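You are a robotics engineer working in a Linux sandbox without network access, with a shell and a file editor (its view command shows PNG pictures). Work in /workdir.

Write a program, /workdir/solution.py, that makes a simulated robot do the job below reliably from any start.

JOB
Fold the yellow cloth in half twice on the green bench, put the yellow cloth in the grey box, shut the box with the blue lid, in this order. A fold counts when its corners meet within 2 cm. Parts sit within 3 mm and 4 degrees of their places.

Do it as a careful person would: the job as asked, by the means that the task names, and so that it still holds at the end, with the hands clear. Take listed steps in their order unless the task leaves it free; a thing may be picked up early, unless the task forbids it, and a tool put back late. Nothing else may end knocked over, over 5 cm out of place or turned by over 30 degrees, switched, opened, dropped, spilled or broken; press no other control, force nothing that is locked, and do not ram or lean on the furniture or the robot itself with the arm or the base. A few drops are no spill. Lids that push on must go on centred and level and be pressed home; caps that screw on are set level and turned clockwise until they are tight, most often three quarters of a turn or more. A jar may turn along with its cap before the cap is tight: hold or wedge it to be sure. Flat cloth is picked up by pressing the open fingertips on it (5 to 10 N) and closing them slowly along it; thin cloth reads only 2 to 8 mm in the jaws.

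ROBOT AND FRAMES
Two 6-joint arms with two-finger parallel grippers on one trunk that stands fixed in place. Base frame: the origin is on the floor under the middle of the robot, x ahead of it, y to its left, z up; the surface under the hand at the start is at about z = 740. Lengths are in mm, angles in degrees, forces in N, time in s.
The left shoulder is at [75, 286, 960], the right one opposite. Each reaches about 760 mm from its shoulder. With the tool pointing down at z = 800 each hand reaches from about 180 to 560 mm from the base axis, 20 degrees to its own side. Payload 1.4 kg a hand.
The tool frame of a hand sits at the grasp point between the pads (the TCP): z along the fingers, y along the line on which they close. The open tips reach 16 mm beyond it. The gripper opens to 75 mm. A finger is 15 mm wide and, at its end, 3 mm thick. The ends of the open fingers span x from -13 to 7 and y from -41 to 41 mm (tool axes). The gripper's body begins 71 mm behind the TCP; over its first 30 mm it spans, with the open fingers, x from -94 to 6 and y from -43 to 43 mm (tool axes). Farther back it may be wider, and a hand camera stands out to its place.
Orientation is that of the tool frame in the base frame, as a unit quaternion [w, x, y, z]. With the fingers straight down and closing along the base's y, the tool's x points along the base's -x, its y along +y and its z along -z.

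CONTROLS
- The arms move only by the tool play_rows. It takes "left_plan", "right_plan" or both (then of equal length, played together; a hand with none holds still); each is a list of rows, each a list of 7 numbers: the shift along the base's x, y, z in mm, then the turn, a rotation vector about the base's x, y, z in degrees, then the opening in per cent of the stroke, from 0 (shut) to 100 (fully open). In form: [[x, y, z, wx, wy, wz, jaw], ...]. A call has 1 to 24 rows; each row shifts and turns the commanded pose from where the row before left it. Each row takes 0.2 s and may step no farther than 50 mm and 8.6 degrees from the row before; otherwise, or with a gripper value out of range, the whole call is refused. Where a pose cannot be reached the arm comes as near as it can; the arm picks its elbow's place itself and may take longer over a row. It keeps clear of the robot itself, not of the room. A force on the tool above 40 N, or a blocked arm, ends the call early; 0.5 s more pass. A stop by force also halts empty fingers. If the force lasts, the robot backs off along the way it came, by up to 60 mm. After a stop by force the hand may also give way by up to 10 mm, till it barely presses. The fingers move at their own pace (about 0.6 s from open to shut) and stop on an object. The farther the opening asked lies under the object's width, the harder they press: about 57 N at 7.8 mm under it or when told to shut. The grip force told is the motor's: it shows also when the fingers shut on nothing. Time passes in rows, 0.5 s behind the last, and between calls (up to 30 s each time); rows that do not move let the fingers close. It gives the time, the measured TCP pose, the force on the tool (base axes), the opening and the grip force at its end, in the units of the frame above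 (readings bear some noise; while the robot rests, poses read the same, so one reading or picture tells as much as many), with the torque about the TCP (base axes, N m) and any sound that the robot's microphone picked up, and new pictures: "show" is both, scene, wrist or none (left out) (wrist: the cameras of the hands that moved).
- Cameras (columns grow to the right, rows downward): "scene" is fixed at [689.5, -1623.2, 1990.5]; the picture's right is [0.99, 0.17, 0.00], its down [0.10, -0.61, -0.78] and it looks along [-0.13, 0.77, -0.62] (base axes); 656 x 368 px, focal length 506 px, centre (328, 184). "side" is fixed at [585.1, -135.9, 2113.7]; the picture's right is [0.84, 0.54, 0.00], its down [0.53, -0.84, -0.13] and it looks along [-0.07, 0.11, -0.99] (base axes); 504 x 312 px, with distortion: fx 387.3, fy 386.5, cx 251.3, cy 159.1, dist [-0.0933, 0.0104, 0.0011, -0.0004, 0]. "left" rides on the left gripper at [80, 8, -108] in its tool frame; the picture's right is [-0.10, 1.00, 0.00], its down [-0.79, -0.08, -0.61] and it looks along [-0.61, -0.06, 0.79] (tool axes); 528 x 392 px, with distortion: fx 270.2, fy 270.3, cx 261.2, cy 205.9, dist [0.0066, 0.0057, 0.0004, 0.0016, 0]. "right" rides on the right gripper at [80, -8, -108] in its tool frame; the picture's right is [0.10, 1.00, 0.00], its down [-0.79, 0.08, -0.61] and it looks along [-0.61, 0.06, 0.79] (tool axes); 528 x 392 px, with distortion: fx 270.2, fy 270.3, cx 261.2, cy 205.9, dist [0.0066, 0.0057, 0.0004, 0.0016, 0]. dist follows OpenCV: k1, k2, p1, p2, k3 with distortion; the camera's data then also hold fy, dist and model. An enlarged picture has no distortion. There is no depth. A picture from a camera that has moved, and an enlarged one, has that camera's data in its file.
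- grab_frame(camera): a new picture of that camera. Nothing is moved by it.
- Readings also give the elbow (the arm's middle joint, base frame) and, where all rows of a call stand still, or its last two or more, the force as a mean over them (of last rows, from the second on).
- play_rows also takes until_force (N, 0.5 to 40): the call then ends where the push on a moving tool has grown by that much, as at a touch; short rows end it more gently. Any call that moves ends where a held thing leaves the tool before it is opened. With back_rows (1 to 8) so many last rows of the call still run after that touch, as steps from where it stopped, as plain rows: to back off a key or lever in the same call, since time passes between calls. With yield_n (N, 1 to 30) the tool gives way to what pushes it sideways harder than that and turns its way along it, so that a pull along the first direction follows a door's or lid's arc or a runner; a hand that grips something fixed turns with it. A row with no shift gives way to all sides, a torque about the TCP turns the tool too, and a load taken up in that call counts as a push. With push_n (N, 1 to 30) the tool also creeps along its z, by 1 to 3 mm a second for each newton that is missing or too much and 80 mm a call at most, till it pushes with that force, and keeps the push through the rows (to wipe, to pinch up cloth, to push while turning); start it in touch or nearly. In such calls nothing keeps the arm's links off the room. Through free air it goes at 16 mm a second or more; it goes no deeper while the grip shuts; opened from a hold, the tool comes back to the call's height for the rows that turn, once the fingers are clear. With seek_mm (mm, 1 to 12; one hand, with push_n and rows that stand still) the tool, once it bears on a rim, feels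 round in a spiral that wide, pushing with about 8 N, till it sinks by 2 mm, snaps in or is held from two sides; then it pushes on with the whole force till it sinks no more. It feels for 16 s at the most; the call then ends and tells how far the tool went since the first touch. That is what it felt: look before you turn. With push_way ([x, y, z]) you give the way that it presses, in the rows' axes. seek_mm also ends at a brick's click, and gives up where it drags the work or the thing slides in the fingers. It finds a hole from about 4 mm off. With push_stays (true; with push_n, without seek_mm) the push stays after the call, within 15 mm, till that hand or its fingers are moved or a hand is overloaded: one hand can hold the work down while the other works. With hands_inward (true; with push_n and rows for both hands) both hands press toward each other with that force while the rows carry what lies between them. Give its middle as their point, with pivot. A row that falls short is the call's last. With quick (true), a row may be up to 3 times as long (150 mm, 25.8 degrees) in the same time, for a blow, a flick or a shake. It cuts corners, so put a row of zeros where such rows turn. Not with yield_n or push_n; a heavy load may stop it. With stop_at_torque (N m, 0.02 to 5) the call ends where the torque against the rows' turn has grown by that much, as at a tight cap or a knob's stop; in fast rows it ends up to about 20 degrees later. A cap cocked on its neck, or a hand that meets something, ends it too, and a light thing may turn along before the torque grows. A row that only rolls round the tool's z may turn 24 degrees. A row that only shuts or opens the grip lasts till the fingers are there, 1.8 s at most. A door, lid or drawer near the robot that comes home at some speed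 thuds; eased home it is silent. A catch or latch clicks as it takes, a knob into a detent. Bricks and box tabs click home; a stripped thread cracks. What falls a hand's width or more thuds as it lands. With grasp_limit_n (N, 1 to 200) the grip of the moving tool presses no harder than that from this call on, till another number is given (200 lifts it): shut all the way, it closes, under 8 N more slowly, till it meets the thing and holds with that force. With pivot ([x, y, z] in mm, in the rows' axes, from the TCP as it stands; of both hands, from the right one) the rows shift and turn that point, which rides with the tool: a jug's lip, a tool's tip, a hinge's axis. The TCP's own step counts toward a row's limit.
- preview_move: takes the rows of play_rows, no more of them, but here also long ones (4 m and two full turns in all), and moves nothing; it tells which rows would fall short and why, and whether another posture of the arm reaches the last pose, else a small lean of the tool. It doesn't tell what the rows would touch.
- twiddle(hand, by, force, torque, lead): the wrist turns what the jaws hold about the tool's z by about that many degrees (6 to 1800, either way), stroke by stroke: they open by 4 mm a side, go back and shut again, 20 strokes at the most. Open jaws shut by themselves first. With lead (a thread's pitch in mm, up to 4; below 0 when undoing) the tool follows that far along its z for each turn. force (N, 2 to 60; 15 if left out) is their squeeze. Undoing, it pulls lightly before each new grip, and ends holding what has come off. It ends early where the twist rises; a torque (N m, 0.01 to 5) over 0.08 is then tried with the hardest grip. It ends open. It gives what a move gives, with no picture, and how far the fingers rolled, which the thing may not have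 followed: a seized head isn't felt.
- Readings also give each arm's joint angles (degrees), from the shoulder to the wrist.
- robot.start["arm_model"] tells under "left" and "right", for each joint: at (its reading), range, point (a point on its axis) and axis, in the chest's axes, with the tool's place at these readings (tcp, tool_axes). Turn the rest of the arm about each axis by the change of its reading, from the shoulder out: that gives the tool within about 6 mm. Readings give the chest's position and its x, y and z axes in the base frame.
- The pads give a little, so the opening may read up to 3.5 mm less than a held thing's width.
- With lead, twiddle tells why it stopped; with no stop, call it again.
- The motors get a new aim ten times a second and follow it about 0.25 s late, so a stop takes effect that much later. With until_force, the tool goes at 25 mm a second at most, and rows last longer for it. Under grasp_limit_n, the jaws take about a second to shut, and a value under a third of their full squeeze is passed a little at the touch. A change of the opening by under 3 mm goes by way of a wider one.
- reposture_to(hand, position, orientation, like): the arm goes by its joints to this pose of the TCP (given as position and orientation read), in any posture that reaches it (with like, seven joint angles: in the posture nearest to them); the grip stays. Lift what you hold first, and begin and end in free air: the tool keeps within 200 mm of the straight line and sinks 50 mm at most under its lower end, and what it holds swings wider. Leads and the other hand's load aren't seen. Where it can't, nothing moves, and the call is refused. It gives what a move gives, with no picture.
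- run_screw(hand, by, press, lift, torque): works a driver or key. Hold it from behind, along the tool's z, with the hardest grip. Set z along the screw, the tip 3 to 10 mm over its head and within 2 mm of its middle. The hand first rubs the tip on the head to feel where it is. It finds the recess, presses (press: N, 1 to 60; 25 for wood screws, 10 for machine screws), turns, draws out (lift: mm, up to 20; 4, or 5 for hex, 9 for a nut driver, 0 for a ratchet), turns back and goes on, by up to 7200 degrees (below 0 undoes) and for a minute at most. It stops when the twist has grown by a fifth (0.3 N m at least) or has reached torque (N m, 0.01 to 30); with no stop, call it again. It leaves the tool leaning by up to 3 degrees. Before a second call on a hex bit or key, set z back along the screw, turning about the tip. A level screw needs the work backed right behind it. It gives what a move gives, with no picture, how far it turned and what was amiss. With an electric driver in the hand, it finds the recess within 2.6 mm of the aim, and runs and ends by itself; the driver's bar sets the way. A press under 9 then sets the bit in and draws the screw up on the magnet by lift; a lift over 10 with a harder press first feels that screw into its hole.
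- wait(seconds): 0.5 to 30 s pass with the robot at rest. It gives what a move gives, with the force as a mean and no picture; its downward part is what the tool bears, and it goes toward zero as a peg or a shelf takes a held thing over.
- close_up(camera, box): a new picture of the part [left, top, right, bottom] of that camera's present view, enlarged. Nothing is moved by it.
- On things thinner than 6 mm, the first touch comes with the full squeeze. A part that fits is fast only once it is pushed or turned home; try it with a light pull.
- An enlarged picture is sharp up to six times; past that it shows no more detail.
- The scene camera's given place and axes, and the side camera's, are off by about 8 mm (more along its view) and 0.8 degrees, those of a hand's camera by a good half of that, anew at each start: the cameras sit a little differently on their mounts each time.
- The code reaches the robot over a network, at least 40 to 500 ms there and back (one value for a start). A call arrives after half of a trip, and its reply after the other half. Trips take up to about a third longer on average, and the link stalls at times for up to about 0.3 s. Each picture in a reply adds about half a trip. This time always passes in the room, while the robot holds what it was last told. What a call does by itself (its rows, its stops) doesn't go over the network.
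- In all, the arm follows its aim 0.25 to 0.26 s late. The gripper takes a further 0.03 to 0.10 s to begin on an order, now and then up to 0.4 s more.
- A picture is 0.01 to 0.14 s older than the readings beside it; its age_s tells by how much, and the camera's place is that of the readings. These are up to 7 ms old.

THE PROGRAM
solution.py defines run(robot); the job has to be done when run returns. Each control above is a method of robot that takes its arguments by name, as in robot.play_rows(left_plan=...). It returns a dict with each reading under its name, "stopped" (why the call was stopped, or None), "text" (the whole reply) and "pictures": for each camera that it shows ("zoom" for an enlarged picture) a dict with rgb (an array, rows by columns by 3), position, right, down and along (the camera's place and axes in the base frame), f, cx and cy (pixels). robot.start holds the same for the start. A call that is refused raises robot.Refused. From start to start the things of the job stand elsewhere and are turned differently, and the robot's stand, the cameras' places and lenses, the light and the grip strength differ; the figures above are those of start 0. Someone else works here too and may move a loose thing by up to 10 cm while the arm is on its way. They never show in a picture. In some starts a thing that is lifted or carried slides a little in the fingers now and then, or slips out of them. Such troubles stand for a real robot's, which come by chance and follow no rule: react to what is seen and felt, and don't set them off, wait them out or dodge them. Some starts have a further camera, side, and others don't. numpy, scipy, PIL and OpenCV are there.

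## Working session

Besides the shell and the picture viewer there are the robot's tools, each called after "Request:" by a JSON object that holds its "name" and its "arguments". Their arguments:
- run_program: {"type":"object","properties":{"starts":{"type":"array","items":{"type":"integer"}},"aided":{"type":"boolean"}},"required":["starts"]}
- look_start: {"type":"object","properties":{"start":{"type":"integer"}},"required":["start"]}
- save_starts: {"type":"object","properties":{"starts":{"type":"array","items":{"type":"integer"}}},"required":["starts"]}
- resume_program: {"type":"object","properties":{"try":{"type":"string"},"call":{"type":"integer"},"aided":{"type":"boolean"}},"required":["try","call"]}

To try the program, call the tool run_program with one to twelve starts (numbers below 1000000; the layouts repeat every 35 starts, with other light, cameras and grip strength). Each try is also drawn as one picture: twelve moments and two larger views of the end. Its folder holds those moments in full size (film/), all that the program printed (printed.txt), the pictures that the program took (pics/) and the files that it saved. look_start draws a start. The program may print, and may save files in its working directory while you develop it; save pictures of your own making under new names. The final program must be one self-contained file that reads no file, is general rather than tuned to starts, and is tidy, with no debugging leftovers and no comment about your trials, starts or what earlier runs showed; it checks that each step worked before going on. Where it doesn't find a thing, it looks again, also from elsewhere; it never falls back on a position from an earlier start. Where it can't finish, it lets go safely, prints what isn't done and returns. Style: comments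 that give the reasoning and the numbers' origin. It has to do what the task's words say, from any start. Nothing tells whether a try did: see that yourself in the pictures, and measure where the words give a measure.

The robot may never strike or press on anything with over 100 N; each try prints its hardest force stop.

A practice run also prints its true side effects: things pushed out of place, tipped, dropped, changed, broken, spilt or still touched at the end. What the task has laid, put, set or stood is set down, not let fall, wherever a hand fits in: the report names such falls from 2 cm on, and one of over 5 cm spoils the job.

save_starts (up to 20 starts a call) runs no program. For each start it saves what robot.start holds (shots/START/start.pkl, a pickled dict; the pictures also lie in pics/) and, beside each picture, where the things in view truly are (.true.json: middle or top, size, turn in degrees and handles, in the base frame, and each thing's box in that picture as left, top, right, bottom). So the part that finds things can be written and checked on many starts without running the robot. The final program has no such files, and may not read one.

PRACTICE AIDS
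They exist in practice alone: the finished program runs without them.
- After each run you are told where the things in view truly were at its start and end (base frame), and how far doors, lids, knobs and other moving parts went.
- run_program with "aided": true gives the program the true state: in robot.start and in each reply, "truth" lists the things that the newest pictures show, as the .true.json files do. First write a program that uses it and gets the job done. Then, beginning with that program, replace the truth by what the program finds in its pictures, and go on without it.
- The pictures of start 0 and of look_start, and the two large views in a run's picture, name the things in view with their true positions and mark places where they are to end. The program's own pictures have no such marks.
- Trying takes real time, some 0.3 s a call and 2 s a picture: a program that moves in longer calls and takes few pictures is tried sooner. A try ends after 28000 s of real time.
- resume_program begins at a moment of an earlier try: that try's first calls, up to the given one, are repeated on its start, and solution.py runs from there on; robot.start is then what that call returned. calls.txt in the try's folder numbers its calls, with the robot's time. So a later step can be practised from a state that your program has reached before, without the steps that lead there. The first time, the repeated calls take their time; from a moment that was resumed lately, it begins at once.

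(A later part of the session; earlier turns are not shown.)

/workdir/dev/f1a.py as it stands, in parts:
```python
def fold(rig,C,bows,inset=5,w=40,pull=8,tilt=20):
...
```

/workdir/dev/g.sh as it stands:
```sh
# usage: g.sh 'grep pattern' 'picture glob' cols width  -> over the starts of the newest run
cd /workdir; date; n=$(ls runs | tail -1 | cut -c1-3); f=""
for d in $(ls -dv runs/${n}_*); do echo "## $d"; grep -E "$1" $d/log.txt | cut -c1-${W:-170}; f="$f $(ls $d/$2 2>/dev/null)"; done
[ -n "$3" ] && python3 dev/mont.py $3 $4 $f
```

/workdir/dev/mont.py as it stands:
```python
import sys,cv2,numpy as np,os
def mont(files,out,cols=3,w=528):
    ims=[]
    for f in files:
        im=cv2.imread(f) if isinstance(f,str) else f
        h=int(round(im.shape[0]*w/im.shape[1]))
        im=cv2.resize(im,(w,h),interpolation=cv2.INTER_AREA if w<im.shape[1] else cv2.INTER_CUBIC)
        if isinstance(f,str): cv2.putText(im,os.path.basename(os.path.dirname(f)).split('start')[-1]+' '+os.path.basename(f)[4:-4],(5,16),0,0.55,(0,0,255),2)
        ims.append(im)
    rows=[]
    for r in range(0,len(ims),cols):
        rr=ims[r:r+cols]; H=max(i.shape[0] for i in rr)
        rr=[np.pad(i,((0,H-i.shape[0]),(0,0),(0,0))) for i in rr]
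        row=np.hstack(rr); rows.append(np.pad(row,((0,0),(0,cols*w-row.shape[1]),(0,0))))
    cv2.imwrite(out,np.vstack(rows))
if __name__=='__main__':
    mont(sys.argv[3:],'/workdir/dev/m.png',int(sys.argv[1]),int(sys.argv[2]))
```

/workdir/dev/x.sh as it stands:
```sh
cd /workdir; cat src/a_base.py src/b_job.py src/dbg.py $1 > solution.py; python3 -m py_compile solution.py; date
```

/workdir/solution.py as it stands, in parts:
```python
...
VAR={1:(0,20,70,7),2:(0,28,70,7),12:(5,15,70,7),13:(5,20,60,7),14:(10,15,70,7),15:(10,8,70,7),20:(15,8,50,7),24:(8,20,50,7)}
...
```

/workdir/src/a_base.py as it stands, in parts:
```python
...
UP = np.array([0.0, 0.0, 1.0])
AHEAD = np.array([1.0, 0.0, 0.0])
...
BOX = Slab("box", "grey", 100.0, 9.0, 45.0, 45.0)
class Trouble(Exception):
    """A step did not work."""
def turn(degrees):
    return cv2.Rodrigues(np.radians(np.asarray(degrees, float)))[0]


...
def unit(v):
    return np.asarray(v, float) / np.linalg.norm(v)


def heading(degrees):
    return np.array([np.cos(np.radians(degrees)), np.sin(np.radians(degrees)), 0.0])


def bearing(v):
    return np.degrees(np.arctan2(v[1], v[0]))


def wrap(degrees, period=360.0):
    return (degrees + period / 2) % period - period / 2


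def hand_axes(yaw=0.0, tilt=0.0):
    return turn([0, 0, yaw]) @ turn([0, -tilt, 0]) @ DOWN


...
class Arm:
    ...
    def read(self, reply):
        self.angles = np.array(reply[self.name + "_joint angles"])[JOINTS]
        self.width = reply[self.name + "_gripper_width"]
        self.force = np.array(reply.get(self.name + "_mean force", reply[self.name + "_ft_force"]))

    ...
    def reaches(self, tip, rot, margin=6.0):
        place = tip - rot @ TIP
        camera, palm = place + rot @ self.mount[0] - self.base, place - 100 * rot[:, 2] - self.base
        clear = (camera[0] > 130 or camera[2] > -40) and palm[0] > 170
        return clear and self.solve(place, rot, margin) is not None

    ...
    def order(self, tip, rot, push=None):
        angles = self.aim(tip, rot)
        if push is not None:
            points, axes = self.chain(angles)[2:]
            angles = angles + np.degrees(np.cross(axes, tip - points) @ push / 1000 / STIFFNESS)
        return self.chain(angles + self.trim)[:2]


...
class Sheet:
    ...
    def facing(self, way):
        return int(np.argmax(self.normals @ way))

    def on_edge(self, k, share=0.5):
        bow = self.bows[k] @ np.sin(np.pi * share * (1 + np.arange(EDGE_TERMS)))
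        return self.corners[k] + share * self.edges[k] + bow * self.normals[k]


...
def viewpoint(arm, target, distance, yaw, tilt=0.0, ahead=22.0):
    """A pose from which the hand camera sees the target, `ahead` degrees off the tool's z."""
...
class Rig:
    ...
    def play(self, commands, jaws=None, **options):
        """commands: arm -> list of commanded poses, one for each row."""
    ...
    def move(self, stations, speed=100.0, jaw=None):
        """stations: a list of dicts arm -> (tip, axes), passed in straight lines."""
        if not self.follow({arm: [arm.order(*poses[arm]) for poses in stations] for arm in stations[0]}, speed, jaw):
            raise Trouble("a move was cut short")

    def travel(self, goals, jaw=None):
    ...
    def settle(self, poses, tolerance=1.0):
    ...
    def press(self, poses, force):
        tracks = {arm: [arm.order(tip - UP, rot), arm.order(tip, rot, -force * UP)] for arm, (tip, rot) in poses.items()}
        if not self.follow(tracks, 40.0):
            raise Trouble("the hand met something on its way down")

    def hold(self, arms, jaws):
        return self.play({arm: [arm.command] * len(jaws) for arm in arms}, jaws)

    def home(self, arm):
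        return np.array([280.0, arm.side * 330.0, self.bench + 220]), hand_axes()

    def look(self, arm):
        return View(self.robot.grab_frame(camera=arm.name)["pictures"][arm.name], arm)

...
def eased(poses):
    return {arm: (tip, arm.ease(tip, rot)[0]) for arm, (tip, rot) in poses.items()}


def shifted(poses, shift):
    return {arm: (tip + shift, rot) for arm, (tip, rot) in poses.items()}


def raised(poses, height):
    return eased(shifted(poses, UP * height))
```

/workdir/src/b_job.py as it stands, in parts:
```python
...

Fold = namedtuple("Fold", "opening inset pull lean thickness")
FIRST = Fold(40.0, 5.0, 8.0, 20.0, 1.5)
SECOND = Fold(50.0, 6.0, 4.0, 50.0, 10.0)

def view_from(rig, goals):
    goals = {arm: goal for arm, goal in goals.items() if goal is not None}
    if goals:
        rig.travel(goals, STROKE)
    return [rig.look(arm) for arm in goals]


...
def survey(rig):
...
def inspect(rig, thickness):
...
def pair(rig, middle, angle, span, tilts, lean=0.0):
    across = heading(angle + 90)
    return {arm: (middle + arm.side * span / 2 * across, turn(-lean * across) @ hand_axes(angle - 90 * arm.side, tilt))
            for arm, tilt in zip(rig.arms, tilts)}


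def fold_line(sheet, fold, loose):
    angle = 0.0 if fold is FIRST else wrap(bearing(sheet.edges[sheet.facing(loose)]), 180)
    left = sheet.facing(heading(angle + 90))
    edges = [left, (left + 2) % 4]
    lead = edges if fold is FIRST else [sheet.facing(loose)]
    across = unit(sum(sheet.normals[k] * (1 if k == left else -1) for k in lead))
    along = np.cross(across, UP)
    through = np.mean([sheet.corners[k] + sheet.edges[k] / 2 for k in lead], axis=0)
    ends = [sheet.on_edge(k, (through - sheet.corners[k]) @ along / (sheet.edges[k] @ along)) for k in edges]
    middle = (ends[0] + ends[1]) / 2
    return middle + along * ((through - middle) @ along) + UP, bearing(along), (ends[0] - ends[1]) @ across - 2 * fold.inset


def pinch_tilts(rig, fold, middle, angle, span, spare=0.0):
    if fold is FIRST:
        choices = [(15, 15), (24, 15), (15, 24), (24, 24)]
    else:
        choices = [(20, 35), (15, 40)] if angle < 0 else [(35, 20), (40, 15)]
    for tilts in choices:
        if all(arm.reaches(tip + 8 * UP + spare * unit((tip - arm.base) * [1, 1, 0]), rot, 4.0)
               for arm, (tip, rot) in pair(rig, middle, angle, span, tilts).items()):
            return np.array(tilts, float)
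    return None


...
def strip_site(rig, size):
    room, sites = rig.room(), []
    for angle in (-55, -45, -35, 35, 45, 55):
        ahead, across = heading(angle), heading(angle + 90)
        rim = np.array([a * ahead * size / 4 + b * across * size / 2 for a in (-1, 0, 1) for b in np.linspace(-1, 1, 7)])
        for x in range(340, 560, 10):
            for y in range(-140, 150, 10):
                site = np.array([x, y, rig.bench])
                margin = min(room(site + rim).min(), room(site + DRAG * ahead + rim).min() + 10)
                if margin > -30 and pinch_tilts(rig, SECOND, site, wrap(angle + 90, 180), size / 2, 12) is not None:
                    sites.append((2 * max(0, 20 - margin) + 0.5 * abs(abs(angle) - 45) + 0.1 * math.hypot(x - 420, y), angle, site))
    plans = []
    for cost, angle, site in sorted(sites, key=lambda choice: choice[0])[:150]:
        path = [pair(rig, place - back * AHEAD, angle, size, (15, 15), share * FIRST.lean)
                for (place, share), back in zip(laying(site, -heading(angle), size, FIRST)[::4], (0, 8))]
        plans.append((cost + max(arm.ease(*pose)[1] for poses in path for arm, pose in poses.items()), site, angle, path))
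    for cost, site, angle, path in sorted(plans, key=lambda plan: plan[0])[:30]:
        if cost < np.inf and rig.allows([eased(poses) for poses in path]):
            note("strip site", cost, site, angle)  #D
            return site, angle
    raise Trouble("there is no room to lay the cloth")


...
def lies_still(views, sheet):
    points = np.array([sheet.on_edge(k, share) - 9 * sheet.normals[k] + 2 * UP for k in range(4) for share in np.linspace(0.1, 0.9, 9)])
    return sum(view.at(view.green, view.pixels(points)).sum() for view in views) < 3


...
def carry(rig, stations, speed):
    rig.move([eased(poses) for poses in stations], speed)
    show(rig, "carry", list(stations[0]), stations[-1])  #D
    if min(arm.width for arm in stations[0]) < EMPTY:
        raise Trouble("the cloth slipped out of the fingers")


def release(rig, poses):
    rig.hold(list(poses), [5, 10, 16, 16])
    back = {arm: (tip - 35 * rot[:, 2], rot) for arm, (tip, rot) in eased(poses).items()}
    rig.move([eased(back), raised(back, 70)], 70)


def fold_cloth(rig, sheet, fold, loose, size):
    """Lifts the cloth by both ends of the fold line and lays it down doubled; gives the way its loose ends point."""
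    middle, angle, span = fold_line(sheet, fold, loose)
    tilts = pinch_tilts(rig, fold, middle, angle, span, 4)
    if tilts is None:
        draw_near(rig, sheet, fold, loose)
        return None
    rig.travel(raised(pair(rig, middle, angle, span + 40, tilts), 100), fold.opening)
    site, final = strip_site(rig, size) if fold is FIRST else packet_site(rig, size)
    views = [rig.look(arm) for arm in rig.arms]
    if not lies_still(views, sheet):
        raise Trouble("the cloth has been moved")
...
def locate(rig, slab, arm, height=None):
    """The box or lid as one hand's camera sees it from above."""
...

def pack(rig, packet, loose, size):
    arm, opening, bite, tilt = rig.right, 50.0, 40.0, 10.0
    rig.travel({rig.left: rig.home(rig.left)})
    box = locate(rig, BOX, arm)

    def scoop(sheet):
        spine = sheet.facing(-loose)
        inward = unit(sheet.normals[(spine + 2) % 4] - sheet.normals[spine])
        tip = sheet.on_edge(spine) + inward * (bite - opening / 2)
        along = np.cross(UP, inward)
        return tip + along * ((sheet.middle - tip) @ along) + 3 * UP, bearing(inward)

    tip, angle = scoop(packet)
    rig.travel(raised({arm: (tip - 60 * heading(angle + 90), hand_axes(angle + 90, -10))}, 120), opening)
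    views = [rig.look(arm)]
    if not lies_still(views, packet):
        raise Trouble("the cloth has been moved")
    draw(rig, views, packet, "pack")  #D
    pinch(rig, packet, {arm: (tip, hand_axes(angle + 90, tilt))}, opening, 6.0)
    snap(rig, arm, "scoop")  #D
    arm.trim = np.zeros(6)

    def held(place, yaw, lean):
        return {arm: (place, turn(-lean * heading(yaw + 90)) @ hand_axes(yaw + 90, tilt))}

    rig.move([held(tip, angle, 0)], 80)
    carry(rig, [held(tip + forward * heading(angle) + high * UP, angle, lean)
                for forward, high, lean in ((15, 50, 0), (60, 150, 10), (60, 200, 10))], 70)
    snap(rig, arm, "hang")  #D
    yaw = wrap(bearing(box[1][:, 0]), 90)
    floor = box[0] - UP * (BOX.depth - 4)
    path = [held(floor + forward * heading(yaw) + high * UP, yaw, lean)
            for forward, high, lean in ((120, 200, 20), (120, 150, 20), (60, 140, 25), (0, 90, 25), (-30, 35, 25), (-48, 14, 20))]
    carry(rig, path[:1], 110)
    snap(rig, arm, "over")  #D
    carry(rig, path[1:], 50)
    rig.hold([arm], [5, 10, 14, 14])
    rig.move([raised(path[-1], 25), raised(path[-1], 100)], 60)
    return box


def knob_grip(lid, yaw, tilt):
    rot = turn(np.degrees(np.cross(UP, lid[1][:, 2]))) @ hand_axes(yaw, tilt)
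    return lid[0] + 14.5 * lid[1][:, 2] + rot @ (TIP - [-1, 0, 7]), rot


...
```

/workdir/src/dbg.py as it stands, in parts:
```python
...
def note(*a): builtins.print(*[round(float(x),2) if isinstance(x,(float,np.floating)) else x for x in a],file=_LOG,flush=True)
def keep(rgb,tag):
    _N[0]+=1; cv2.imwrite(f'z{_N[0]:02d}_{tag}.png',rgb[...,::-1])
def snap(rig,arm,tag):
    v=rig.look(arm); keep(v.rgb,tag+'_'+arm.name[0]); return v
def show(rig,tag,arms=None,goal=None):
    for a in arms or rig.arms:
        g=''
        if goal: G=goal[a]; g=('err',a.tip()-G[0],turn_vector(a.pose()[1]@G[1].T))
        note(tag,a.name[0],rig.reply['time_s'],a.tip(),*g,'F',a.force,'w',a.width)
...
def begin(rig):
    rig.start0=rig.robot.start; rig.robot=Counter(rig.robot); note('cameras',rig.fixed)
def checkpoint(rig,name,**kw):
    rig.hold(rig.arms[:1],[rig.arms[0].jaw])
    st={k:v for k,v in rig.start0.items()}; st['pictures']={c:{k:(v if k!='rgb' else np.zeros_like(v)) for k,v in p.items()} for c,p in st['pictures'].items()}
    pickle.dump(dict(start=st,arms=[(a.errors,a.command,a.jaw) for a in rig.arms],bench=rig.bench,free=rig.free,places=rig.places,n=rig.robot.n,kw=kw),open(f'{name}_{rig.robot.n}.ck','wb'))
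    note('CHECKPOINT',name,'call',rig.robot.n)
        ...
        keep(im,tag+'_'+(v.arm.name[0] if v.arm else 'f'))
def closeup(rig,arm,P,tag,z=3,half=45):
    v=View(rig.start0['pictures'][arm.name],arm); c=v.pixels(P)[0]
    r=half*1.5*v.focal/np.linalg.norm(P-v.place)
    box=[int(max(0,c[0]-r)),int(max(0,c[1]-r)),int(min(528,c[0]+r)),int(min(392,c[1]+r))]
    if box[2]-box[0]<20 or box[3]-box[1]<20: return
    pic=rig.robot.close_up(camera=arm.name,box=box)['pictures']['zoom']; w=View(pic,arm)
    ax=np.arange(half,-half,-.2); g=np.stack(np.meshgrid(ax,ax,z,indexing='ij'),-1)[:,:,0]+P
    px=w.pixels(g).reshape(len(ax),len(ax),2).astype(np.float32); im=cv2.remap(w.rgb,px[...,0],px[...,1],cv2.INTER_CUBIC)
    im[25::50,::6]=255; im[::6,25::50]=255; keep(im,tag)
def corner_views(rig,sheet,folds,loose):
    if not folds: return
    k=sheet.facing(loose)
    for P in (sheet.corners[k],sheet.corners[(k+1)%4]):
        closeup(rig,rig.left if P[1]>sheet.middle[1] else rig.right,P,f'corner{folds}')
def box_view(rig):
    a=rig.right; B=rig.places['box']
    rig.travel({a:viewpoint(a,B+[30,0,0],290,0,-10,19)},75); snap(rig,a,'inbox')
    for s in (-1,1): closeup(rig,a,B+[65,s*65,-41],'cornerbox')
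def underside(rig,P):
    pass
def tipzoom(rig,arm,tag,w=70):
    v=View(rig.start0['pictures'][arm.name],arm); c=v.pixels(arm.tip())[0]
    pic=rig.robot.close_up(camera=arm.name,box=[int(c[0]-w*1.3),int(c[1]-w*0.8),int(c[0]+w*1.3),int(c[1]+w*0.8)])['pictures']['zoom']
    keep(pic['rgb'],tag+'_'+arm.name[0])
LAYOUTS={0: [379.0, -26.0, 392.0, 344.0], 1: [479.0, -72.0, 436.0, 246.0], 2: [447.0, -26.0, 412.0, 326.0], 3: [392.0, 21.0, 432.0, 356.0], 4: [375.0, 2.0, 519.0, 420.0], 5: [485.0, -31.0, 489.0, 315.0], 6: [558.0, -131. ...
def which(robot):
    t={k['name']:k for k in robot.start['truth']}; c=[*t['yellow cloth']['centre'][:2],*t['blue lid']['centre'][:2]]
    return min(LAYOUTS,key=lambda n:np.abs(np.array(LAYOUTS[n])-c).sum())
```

View /workdir/dev/m.png

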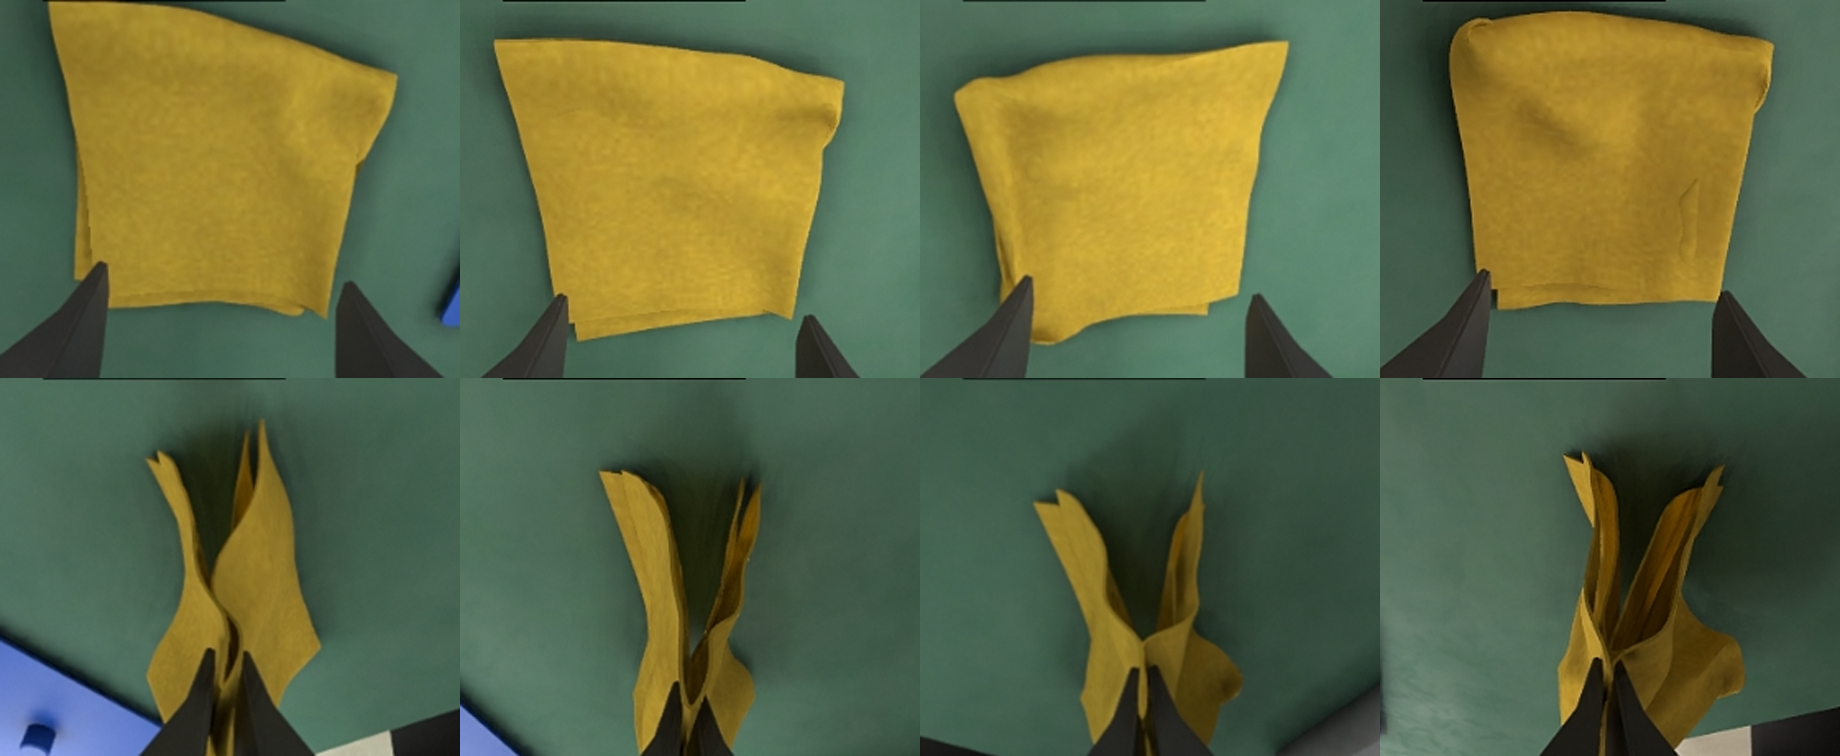

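```bash
cd /workdir && python3 - <<'EOF'
s=open('src/b_job.py').read()
s=s.replace('''Fold = namedtuple("Fold", "opening inset pull lean thickness")
FIRST = Fold(40.0, 5.0, 8.0, 20.0, 1.5)
SECOND = Fold(50.0, 6.0, 4.0, 50.0, 10.0)''','''Fold = namedtuple("Fold", "opening inset open_inset bias pull lean thickness")
FIRST = Fold(50.0, 12.0, 12.0, 6.0, 8.0, 20.0, 1.5)
SECOND = Fold(66.0, 8.0, 16.0, 0.0, 4.0, 50.0, 10.0)''')
s=s.replace('''    return middle + along * ((through - middle) @ along) + UP, bearing(along), (ends[0] - ends[1]) @ across - 2 * fold.inset
''','''    middle += along * ((through - middle) @ along + fold.bias) + UP
    middle -= across * np.sign(across @ loose) * (fold.open_inset - fold.inset) / 2
    return middle, bearing(along), (ends[0] - ends[1]) @ across - fold.inset - fold.open_inset
''')
s=s.replace('''        choices = [(20, 35), (15, 40)] if angle < 0 else [(35, 20), (40, 15)]
    for tilts in choices:
        if all(arm.reaches(tip + 8 * UP + spare * unit((tip - arm.base) * [1, 1, 0]), rot, 4.0)
               for arm, (tip, rot) in pair(rig, middle, angle, span, tilts).items()):
''','''        choices = [(far, near) if angle < 0 else (near, far) for far, near in ((20, 32), (26, 26), (14, 38), (30, 22))]
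    for tilts in choices:
        if all(arm.reaches(tip + 8 * UP + spare * way, rot, 4.0)
               for arm, (tip, rot) in pair(rig, middle, angle, span, tilts).items()
               for way in (unit((tip - arm.base) * [1, 1, 0]), -AHEAD)):
''')
s=s.replace("wrap(angle + 90, 180), size / 2, 12) is not None","wrap(angle + 90, 180), size / 2 - 20, 16) is not None")
s=s.replace("tilts = pinch_tilts(rig, fold, middle, angle, span, 4)","tilts = pinch_tilts(rig, fold, middle, angle, span, 2)")
open('src/b_job.py','w').write(s)
s=open('src/dbg.py').read()
a=s.index('def corner_views'); b=s.index('def underside')
s=s[:a]+'''def corner_views(rig,sheet,folds,loose):
    if not folds: return
    k=sheet.facing(loose); P=sorted((sheet.corners[k],sheet.corners[(k+1)%4]),key=lambda p:-p[1])
    if folds==1:
        goals={a:viewpoint(a,p,240,-30*a.side,-5,14) for a,p in zip(rig.arms,P)}
        view_from(rig,goals)
        for a,p in zip(rig.arms,P): closeup(rig,a,p,'Xc1',half=35)
        closeup(rig,rig.left if loose[1]>0 else rig.right,sheet.on_edge(k),'Xmid',half=35)
    else:
        a=rig.right
        rig.travel({rig.left:rig.home(rig.left),a:viewpoint(a,sheet.middle+[20,0,0],300,0,-12,15)},75)
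        closeup(rig,a,sheet.middle,'Xpacket',half=105,step=.4)
def box_view(rig):
    a=rig.right; B=rig.places['box']
    rig.travel({a:viewpoint(a,B+[10,0,-30],300,0,-12,15)},75)
    closeup(rig,a,B+[0,0,-41],'Xbox',half=105,step=.4)
'''+s[b:]
s=s.replace("def closeup(rig,arm,P,tag,z=3,half=45):","def closeup(rig,arm,P,tag,z=3,half=45,step=.2):")
s=s.replace("ax=np.arange(half,-half,-.2)","ax=np.arange(half,-half,-step)")
s=s.replace("im[25::50,::6]=255; im[::6,25::50]=255; keep(im,tag)","n=int(10/step); im=np.clip(im.astype(np.float32)*2.6-1.6*cv2.GaussianBlur(im,(0,0),1.2/step),0,255).astype(np.uint8); im[n//2::n,n//2::n]=(255,0,0); im[n//2+1::n,n//2::n]=(255,0,0); im[n//2::n,n//2+1::n]=(255,0,0); im[n//2+1::n,n//2+1::n]=(255,0,0); keep(im,tag)")
open('src/dbg.py','w').write(s)
EOF
cat > dev/e12.py <<'EOF'
def run(robot):
    rig=Rig(robot); begin(rig); L,R=rig.arms
    sheet=survey(rig); size=sheet.lengths.mean()
    loose=fold_cloth(rig,sheet,FIRST,AHEAD,size)
    sheet=inspect(rig,10.0); corner_views(rig,sheet,1,loose)
    checkpoint(rig,'s1',sheet=(sheet.corners,sheet.bows),loose=loose,size=size)
    loose=fold_cloth(rig,sheet,SECOND,loose,size)
    sheet=inspect(rig,10.0); corner_views(rig,sheet,2,loose)
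    checkpoint(rig,'s2',sheet=(sheet.corners,sheet.bows),loose=loose,size=size)
    pack(rig,sheet,loose,size); box_view(rig)
    checkpoint(rig,'in')
EOF
python3 - <<'EOF'
s=open('/workdir/src/b_job.py').read()
s=s.replace('''    rig.move([eased(back), raised(back, 70)], 70)
''','''    apart = {arm: (tip + 40 * rot[:, 0] * [1, 1, 0], rot) for arm, (tip, rot) in back.items()}
    rig.move([eased(back), raised(apart, 80)], 70)
''')
open('/workdir/src/b_job.py','w').write(s)
EOF
bash dev/x.sh dev/e12.py
```

```text
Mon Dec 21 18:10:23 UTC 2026
```

Request:
{"name": "run_program", "arguments": {"starts": [1,2,12,15,20,24], "aided": true}}

```text
start 1: the program ran to its end; ended at 165 s after 99 calls; force stops 0; side effects: none; picture: runs/023_start1/film.png
truly, at the start (base frame, mm): yellow cloth middle [479.0, -72.0, 741.0]; green bench top [599.0, -50.0, 740.0], turned -90.0 degrees; box top [450.0, -370.0, 744.0], turned -90.0 degrees; blue lid middle [436.0, 246.0, 758.0], turned 1.0 degrees; grey box middle [450.0, -370.0, 762.0], turned -90.0 degrees
truly, at the end (base frame, mm): yellow cloth middle [454.0, -361.0, 749.0]; green bench top [599.0, -50.0, 740.0], turned -90.0 degrees; box top [450.0, -370.0, 744.0], turned -90.0 degrees; blue lid middle [436.0, 246.0, 758.0], turned 1.0 degrees; grey box middle [450.0, -370.0, 762.0], turned -90.0 degrees

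start 2: the program ran to its end; ended at 154 s after 101 calls; force stops 0; side effects: none; picture: runs/023_start2/film.png
truly, at the start (base frame, mm): yellow cloth middle [447.0, -26.0, 741.0]; green bench top [549.0, -50.0, 740.0], turned -90.0 degrees; box top [400.0, -370.0, 744.0], turned -90.0 degrees; blue lid middle [412.0, 326.0, 758.0], turned -103.0 degrees; grey box middle [400.0, -370.0, 762.0], turned -90.0 degrees
truly, at the end (base frame, mm): yellow cloth middle [427.0, -351.0, 760.0]; green bench top [549.0, -50.0, 740.0], turned -90.0 degrees; box top [400.0, -370.0, 744.0], turned -90.0 degrees; blue lid middle [412.0, 326.0, 758.0], turned -103.0 degrees; grey box middle [400.0, -370.0, 762.0], turned -90.0 degrees

start 12: the program crashed; ended at 77 s after 54 calls; force stops 0; side effects: gc cloth is still touched; picture: runs/023_start12/film.png
truly, at the start (base frame, mm): yellow cloth middle [458.0, -19.0, 741.0]; green bench top [599.0, 0.0, 740.0], turned -90.0 degrees; box top [450.0, -320.0, 744.0], turned -90.0 degrees; blue lid middle [472.0, 371.0, 758.0], turned 111.0 degrees; grey box middle [450.0, -320.0, 762.0], turned -90.0 degrees
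truly, at the end (base frame, mm): yellow cloth middle [425.0, -7.0, 742.0]; green bench top [599.0, 0.0, 740.0], turned -90.0 degrees; box top [450.0, -320.0, 744.0], turned -90.0 degrees; blue lid middle [472.0, 371.0, 758.0], turned 111.0 degrees; grey box middle [450.0, -320.0, 762.0], turned -90.0 degrees
Traceback (most recent call last):
  File "solution.py", line 1254, in run
    loose=fold_cloth(rig,sheet,SECOND,loose,size)
  File "solution.py", line 890, in fold_cloth
    draw_near(rig, sheet, fold, loose)
    ~~~~~~~~~^^^^^^^^^^^^^^^^^^^^^^^^^
  File "solution.py", line 827, in draw_near
    rig.press(poses, 5)
    ~~~~~~~~~^^^^^^^^^^
  File "solution.py", line 623, in press
    raise Trouble("the hand met something on its way down")
<run_path>.Trouble: the hand met something on its way down

start 15: the program crashed; ended at 105 s after 56 calls; force stops 0; side effects: gc cloth is still touched; picture: runs/023_start15/film.png
truly, at the start (base frame, mm): yellow cloth middle [434.0, -15.0, 741.0]; green bench top [599.0, 0.0, 740.0], turned -90.0 degrees; box top [450.0, -320.0, 744.0], turned -90.0 degrees; blue lid middle [448.0, 346.0, 758.0], turned -45.0 degrees; grey box middle [450.0, -320.0, 762.0], turned -90.0 degrees
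truly, at the end (base frame, mm): yellow cloth middle [428.0, -9.0, 742.0]; green bench top [599.0, 0.0, 740.0], turned -90.0 degrees; box top [450.0, -320.0, 744.0], turned -90.0 degrees; blue lid middle [448.0, 346.0, 758.0], turned -45.0 degrees; grey box middle [450.0, -320.0, 762.0], turned -90.0 degrees
Traceback (most recent call last):
  File "solution.py", line 1254, in run
    loose=fold_cloth(rig,sheet,SECOND,loose,size)
  File "solution.py", line 890, in fold_cloth
    draw_near(rig, sheet, fold, loose)
    ~~~~~~~~~^^^^^^^^^^^^^^^^^^^^^^^^^
  File "solution.py", line 830, in draw_near
    rig.move([poses, raised(poses, 80)], 70)
    ~~~~~~~~^^^^^^^^^^^^^^^^^^^^^^^^^^^^^^^^
  File "solution.py", line 571, in move
    raise Trouble("a move was cut short")
<run_path>.Trouble: a move was cut short

start 20: the program crashed; ended at 88 s after 54 calls; force stops 0; side effects: gc cloth is still touched; picture: runs/023_start20/film.png
truly, at the start (base frame, mm): yellow cloth middle [449.0, 33.0, 741.0]; green bench top [549.0, 0.0, 740.0], turned -90.0 degrees; box top [400.0, -320.0, 744.0], turned -90.0 degrees; blue lid middle [538.0, 372.0, 758.0], turned 163.0 degrees; grey box middle [400.0, -320.0, 762.0], turned -90.0 degrees
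truly, at the end (base frame, mm): yellow cloth middle [425.0, 3.0, 742.0]; green bench top [549.0, 0.0, 740.0], turned -90.0 degrees; box top [400.0, -320.0, 744.0], turned -90.0 degrees; blue lid middle [538.0, 372.0, 758.0], turned 163.0 degrees; grey box middle [400.0, -320.0, 762.0], turned -90.0 degrees
Traceback (most recent call last):
  File "solution.py", line 1254, in run
    loose=fold_cloth(rig,sheet,SECOND,loose,size)
  File "solution.py", line 890, in fold_cloth
    draw_near(rig, sheet, fold, loose)
    ~~~~~~~~~^^^^^^^^^^^^^^^^^^^^^^^^^
  File "solution.py", line 827, in draw_near
    rig.press(poses, 5)
    ~~~~~~~~~^^^^^^^^^^
  File "solution.py", line 623, in press
    raise Trouble("the hand met something on its way down")
<run_path>.Trouble: the hand met something on its way down

start 24: the program ran to its end; ended at 212 s after 101 calls; force stops 0; side effects: none; picture: runs/023_start24/film.png
truly, at the start (base frame, mm): yellow cloth middle [454.0, -19.0, 741.0]; green bench top [599.0, 0.0, 740.0], turned -90.0 degrees; box top [450.0, -320.0, 744.0], turned -90.0 degrees; blue lid middle [629.0, 313.0, 758.0], turned -155.0 degrees; grey box middle [450.0, -320.0, 762.0], turned -90.0 degrees
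truly, at the end (base frame, mm): yellow cloth middle [488.0, -305.0, 765.0]; green bench top [599.0, 0.0, 740.0], turned -90.0 degrees; box top [450.0, -320.0, 744.0], turned -90.0 degrees; blue lid middle [629.0, 313.0, 758.0], turned -155.0 degrees; grey box middle [450.0, -320.0, 762.0], turned -90.0 degrees
```

```bash
cd /workdir && bash dev/g.sh '^(VAR|shut|STOP|TROU|strip|inspect)' 'z*X*.png' 5 370 | sed -E 's/\[.*err.*\] w/w/'
```

```text
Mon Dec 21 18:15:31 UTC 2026
## runs/023_start1
strip site 28.61 [440.  -30.  739.4] -45
shut l 46.0 w 2.0
shut r 46.0 w 2.4
inspect [[283.0, -84.0], [385.0, -193.0], [610.0, 6.0], [507.0, 114.0]] [148.9 300.3 149.3 298.3]
shut l 92.2 w 3.1
shut r 92.2 w 5.3
inspect [[385.0, -106.0], [531.0, -110.0], [531.0, 39.0], [380.0, 38.0]] [145.4 148.7 151.5 144.3]
shut r 138.5 w 8.0
## runs/023_start2
strip site 15.0 [420.    0.  740.6] -35
shut l 42.6 w 1.7
shut r 42.6 w 1.9
inspect [[275.0, -77.0], [392.0, -167.0], [579.0, 69.0], [455.0, 160.0]] [147.7 301.2 153.6 297.7]
shut l 83.5 w 6.9
shut r 83.5 w 9.0
inspect [[384.0, -66.0], [525.0, -27.0], [516.0, 114.0], [382.0, 79.0]] [145.4 141.1 138.9 145. ]
shut r 128.5 w 2.0
## runs/023_start12
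strip site 16.0 [420.  -10.  740.6] 35
shut l 47.5 w 2.0
shut r 47.5 w 2.1
inspect [[451.0, -173.0], [571.0, -86.0], [410.0, 165.0], [283.0, 74.0]] [148.8 298.1 155.7 299.1]
STOPPED 77.4 ["left hand short: row 4 (row 4: the arm would meet the robot's body; short by 5.0 mm and 1.0 degrees)"] [25.0, 24.3]
## runs/023_start15
strip site 16.0 [420.  -10.  739.9] 35
shut l 62.3 w 1.9
shut r 62.3 w 1.8
inspect [[448.0, -173.0], [573.0, -92.0], [417.0, 167.0], [288.0, 73.0]] [149.6 302.6 160.1 294.3]
STOPPED 103.6 ["left hand short: row 2 (row 2: the arm would meet the robot's body; short by 7.0 mm and 0.0 degrees)"] [24.4, 24.9]
STOPPED 104.5 ["left hand short: row 1 (row 1: the arm would meet the robot's body; short by 7.0 mm and 0.0 degrees)"] [24.4, 24.9]
## runs/023_start20
strip site 15.0 [420.    0.  740.5] 35
shut l 54.2 w 2.1
shut r 54.2 w 2.2
inspect [[451.0, -162.0], [571.0, -78.0], [411.0, 175.0], [280.0, 86.0]] [145.9 299.  157.7 301.6]
STOPPED 87.7 ["left hand short: row 4 (row 4: the arm would meet the robot's body; short by 5.0 mm and 1.0 degrees)"] [24.8, 25.1]
## runs/023_start24
strip site 15.0 [420.    0.  740.3] -35
shut l 67.6 w 2.0
shut r 67.6 w 6.1
inspect [[274.0, -77.0], [393.0, -167.0], [580.0, 68.0], [456.0, 160.0]] [149.1 300.5 154.7 298.3]
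shut l 126.1 w 4.6
shut r 126.1 w 9.0
inspect [[381.0, -64.0], [530.0, -52.0], [527.0, 110.0], [383.0, 81.0]] [149.4 161.7 146.8 145. ]
shut r 181.4 w 2.2
```

View /workdir/dev/m.png

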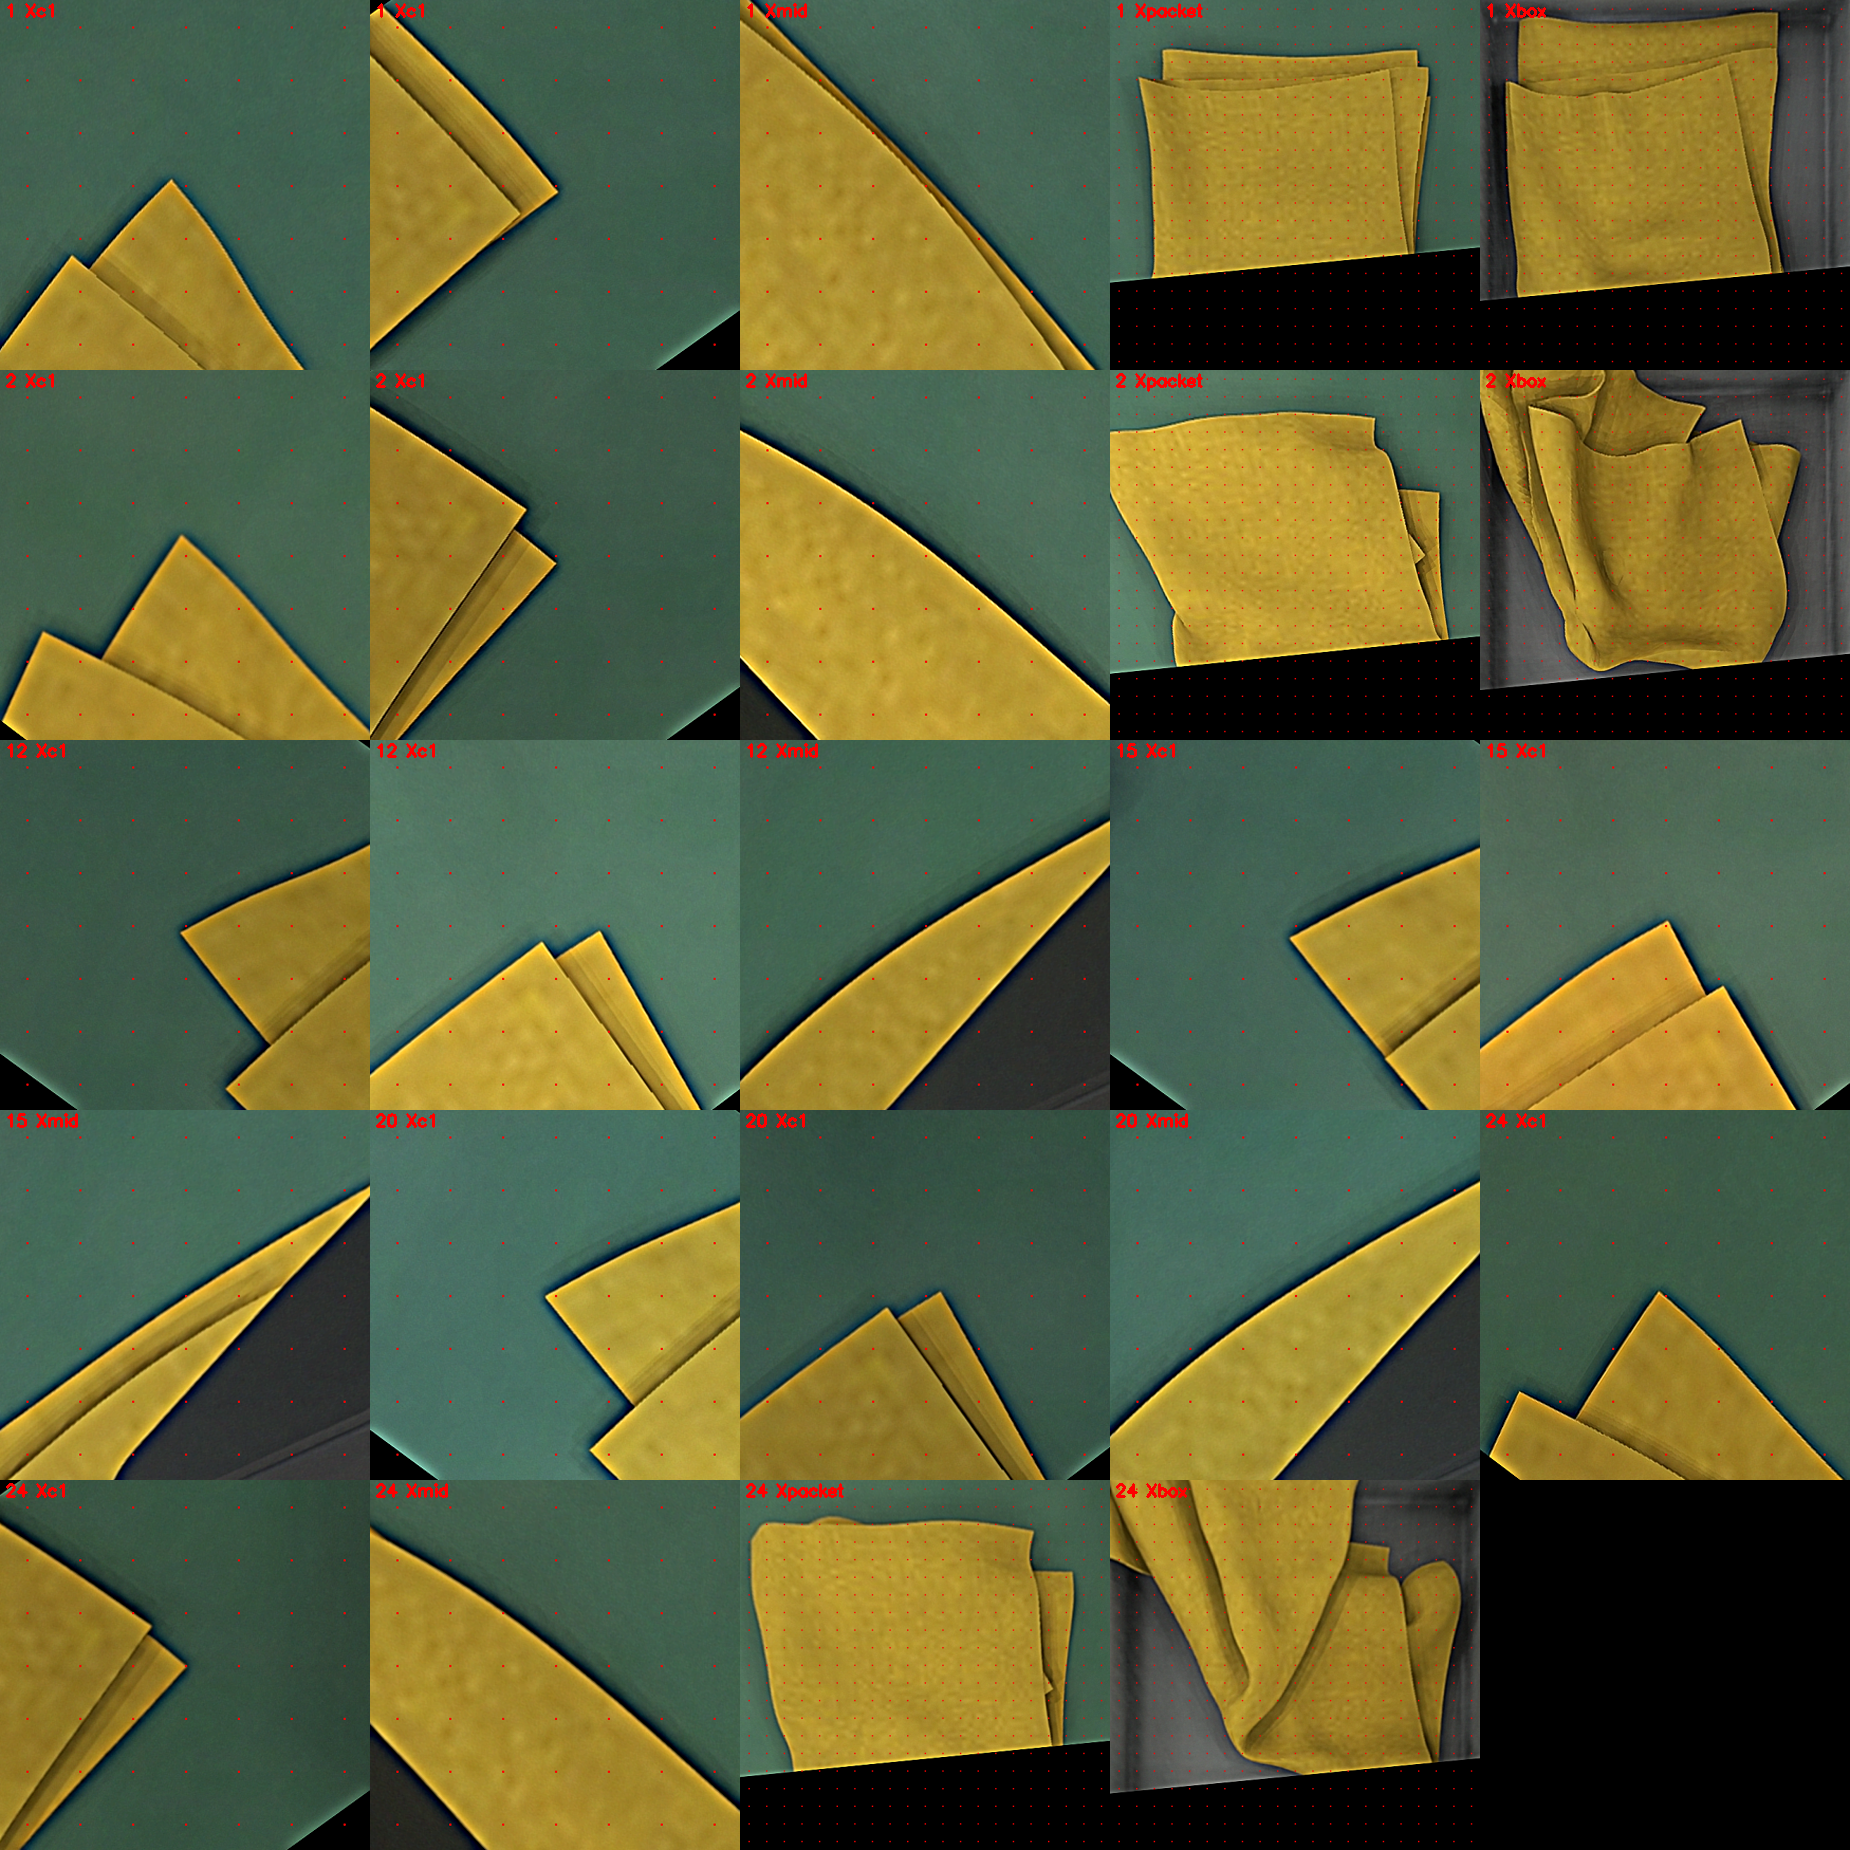

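```bash
cd /workdir && python3 - <<'EOF'
s=open('src/b_job.py').read()
s=s.replace('''Fold = namedtuple("Fold", "opening inset open_inset bias pull lean thickness")
FIRST = Fold(50.0, 12.0, 12.0, 6.0, 8.0, 20.0, 1.5)
SECOND = Fold(66.0, 8.0, 16.0, 0.0, 4.0, 50.0, 10.0)''','''Fold = namedtuple("Fold", "opening inset open_inset pull lean thickness")
FIRST = Fold(50.0, 12.0, 12.0, 8.0, 20.0, 1.5)
SECOND = Fold(66.0, 8.0, 25.0, 4.0, 50.0, 10.0)
SCOOP = dict(opening=50.0, bite=35.0, lean=7.0, sweep=1.0, force=6.0)''')
a=s.index("def fold_line"); b=s.index("def pinch_tilts")
s=s[:a]+'''def fold_line(sheet, fold, loose):
    angle = 0.0 if fold is FIRST else wrap(bearing(sheet.edges[sheet.facing(loose)]), 180)
    left = sheet.facing(heading(angle + 90))
    ends = [sheet.on_edge(k) - sheet.normals[k] * (fold.open_inset if sheet.normals[k] @ loose > 0 else fold.inset)
            for k in (left, (left + 2) % 4)]
    line = ends[0] - ends[1]
    return (ends[0] + ends[1]) / 2 + UP, bearing(line) - 90, np.linalg.norm(line)


'''+s[b:]
s=s.replace("for angle in (-55, -45, -35, 35, 45, 55):","for angle in (-55, -50, -45, 45, 50, 55):")
s=s.replace("size / 2 - 20, 16)","size / 2 - 25, 16)")
a=s.index("def pack("); b=s.index("def knob_grip")
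s=s[:a]+'''def pack(rig, packet, loose, size):
    arm, opening, bite, tilt = rig.right, SCOOP["opening"], SCOOP["bite"], 10.0
    rig.travel({rig.left: rig.home(rig.left)})
    box = locate(rig, BOX, arm)

    def held(place, yaw, lean):
        return {arm: (place, turn(-lean * heading(yaw + 90)) @ hand_axes(yaw + 90, tilt))}

    spine = packet.facing(-loose)
    inward = unit(packet.normals[(spine + 2) % 4] - packet.normals[spine])
    along, angle = np.cross(UP, inward), bearing(inward)
    tip = packet.on_edge(spine) + inward * (bite - opening / 2)
    tip += along * ((packet.middle - tip) @ along) + 3 * UP
    grip = held(tip, angle, SCOOP["lean"])
    rig.travel(raised(grip, 100), opening)
    rig.move([shifted(grip, 12 * UP)], 80, opening)
    rig.settle(shifted(grip, 12 * UP))
    if not lies_still([rig.look(arm)], packet):
        raise Trouble("the cloth has been moved")
    rig.press(grip, SCOOP["force"])
    tipzoom(rig, arm, "Ypress")  #D
    jaws = list(np.linspace(opening, 0, 2 + int(opening / 6))[1:]) + [0, 0]
    track = [arm.order(tip + inward * SCOOP["sweep"] * (opening - jaw) / 2, grip[arm][1], -SCOOP["force"] * UP) for jaw in jaws]
    rig.play({arm: track[:5]}, jaws[:5]); tipzoom(rig, arm, "Yhalf"); track, jaws = track[5:], jaws[5:]  #D
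    rig.play({arm: track}, jaws)
    tip = tip + inward * SCOOP["sweep"] * opening / 2
    show(rig, "shut", [arm], held(tip, angle, SCOOP["lean"])); tipzoom(rig, arm, "Yshut")  #D
    arm.trim = np.zeros(6)
    rig.move([held(tip, angle, SCOOP["lean"])], 80)
    carry(rig, [held(tip + forward * heading(angle) + high * UP, angle, lean)
                for forward, high, lean in ((15, 50, 7), (50, 150, 10), (50, 200, 10))], 70)
    snap(rig, arm, "Yhang")  #D
    yaw = wrap(bearing(box[1][:, 0]), 90)
    floor = box[0] - UP * (BOX.depth - 4)
    path = [held(floor + forward * heading(yaw) + high * UP, yaw, lean)
            for forward, high, lean in ((120, 200, 20), (120, 150, 20), (60, 140, 25), (0, 90, 25), (-30, 35, 25), (-48, 14, 20))]
    carry(rig, path[:1], 110)
    carry(rig, path[1:], 50)
    rig.hold([arm], [5, 10, 14, 14])
    rig.move([raised(path[-1], 25), raised(path[-1], 100)], 60)
    return box


'''+s[b:]
open('src/b_job.py','w').write(s)
s=open('src/dbg.py').read()
s=s.replace("viewpoint(a,sheet.middle+[20,0,0],300,0,-12,15)","viewpoint(a,sheet.middle+[-10,0,0],320,0,-12,18)").replace("viewpoint(a,B+[10,0,-30],300,0,-12,15)","viewpoint(a,B+[-10,0,-30],330,0,-12,18)")
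s=s.replace("    closeup(rig,rig.left if loose[1]>0 else rig.right,sheet.on_edge(k),'Xmid',half=35)\n","")
s=s.replace("'Xc1',half=35)\n    ","'Xc1',half=35)\n",1) if False else s
open('src/dbg.py','w').write(s)
s=open('dev/e12.py').read()
s=s.replace("    pack(rig","    SCOOP.update(VAR[which(robot)]); note('VAR',SCOOP); pack(rig")
s="VAR={1:{},2:dict(bite=25,opening=40),12:dict(bite=45,opening=60),15:dict(sweep=0),20:dict(lean=12),24:dict(bite=20,opening=32,lean=10)}\n"+s
open('dev/e12.py','w').write(s)
EOF
grep -n -A9 "def corner_views" src/dbg.py | cut -c1-110
```

```text
75:def corner_views(rig,sheet,folds,loose):
76-    if not folds: return
77-    k=sheet.facing(loose); P=sorted((sheet.corners[k],sheet.corners[(k+1)%4]),key=lambda p:-p[1])
78-    if folds==1:
79-        goals={a:viewpoint(a,p,240,-30*a.side,-5,14) for a,p in zip(rig.arms,P)}
80-        view_from(rig,goals)
81-        for a,p in zip(rig.arms,P): closeup(rig,a,p,'Xc1',half=35)
82-        else:
83-        a=rig.right
84-        rig.travel({rig.left:rig.home(rig.left),a:viewpoint(a,sheet.middle+[-10,0,0],320,0,-12,18)},75)
```

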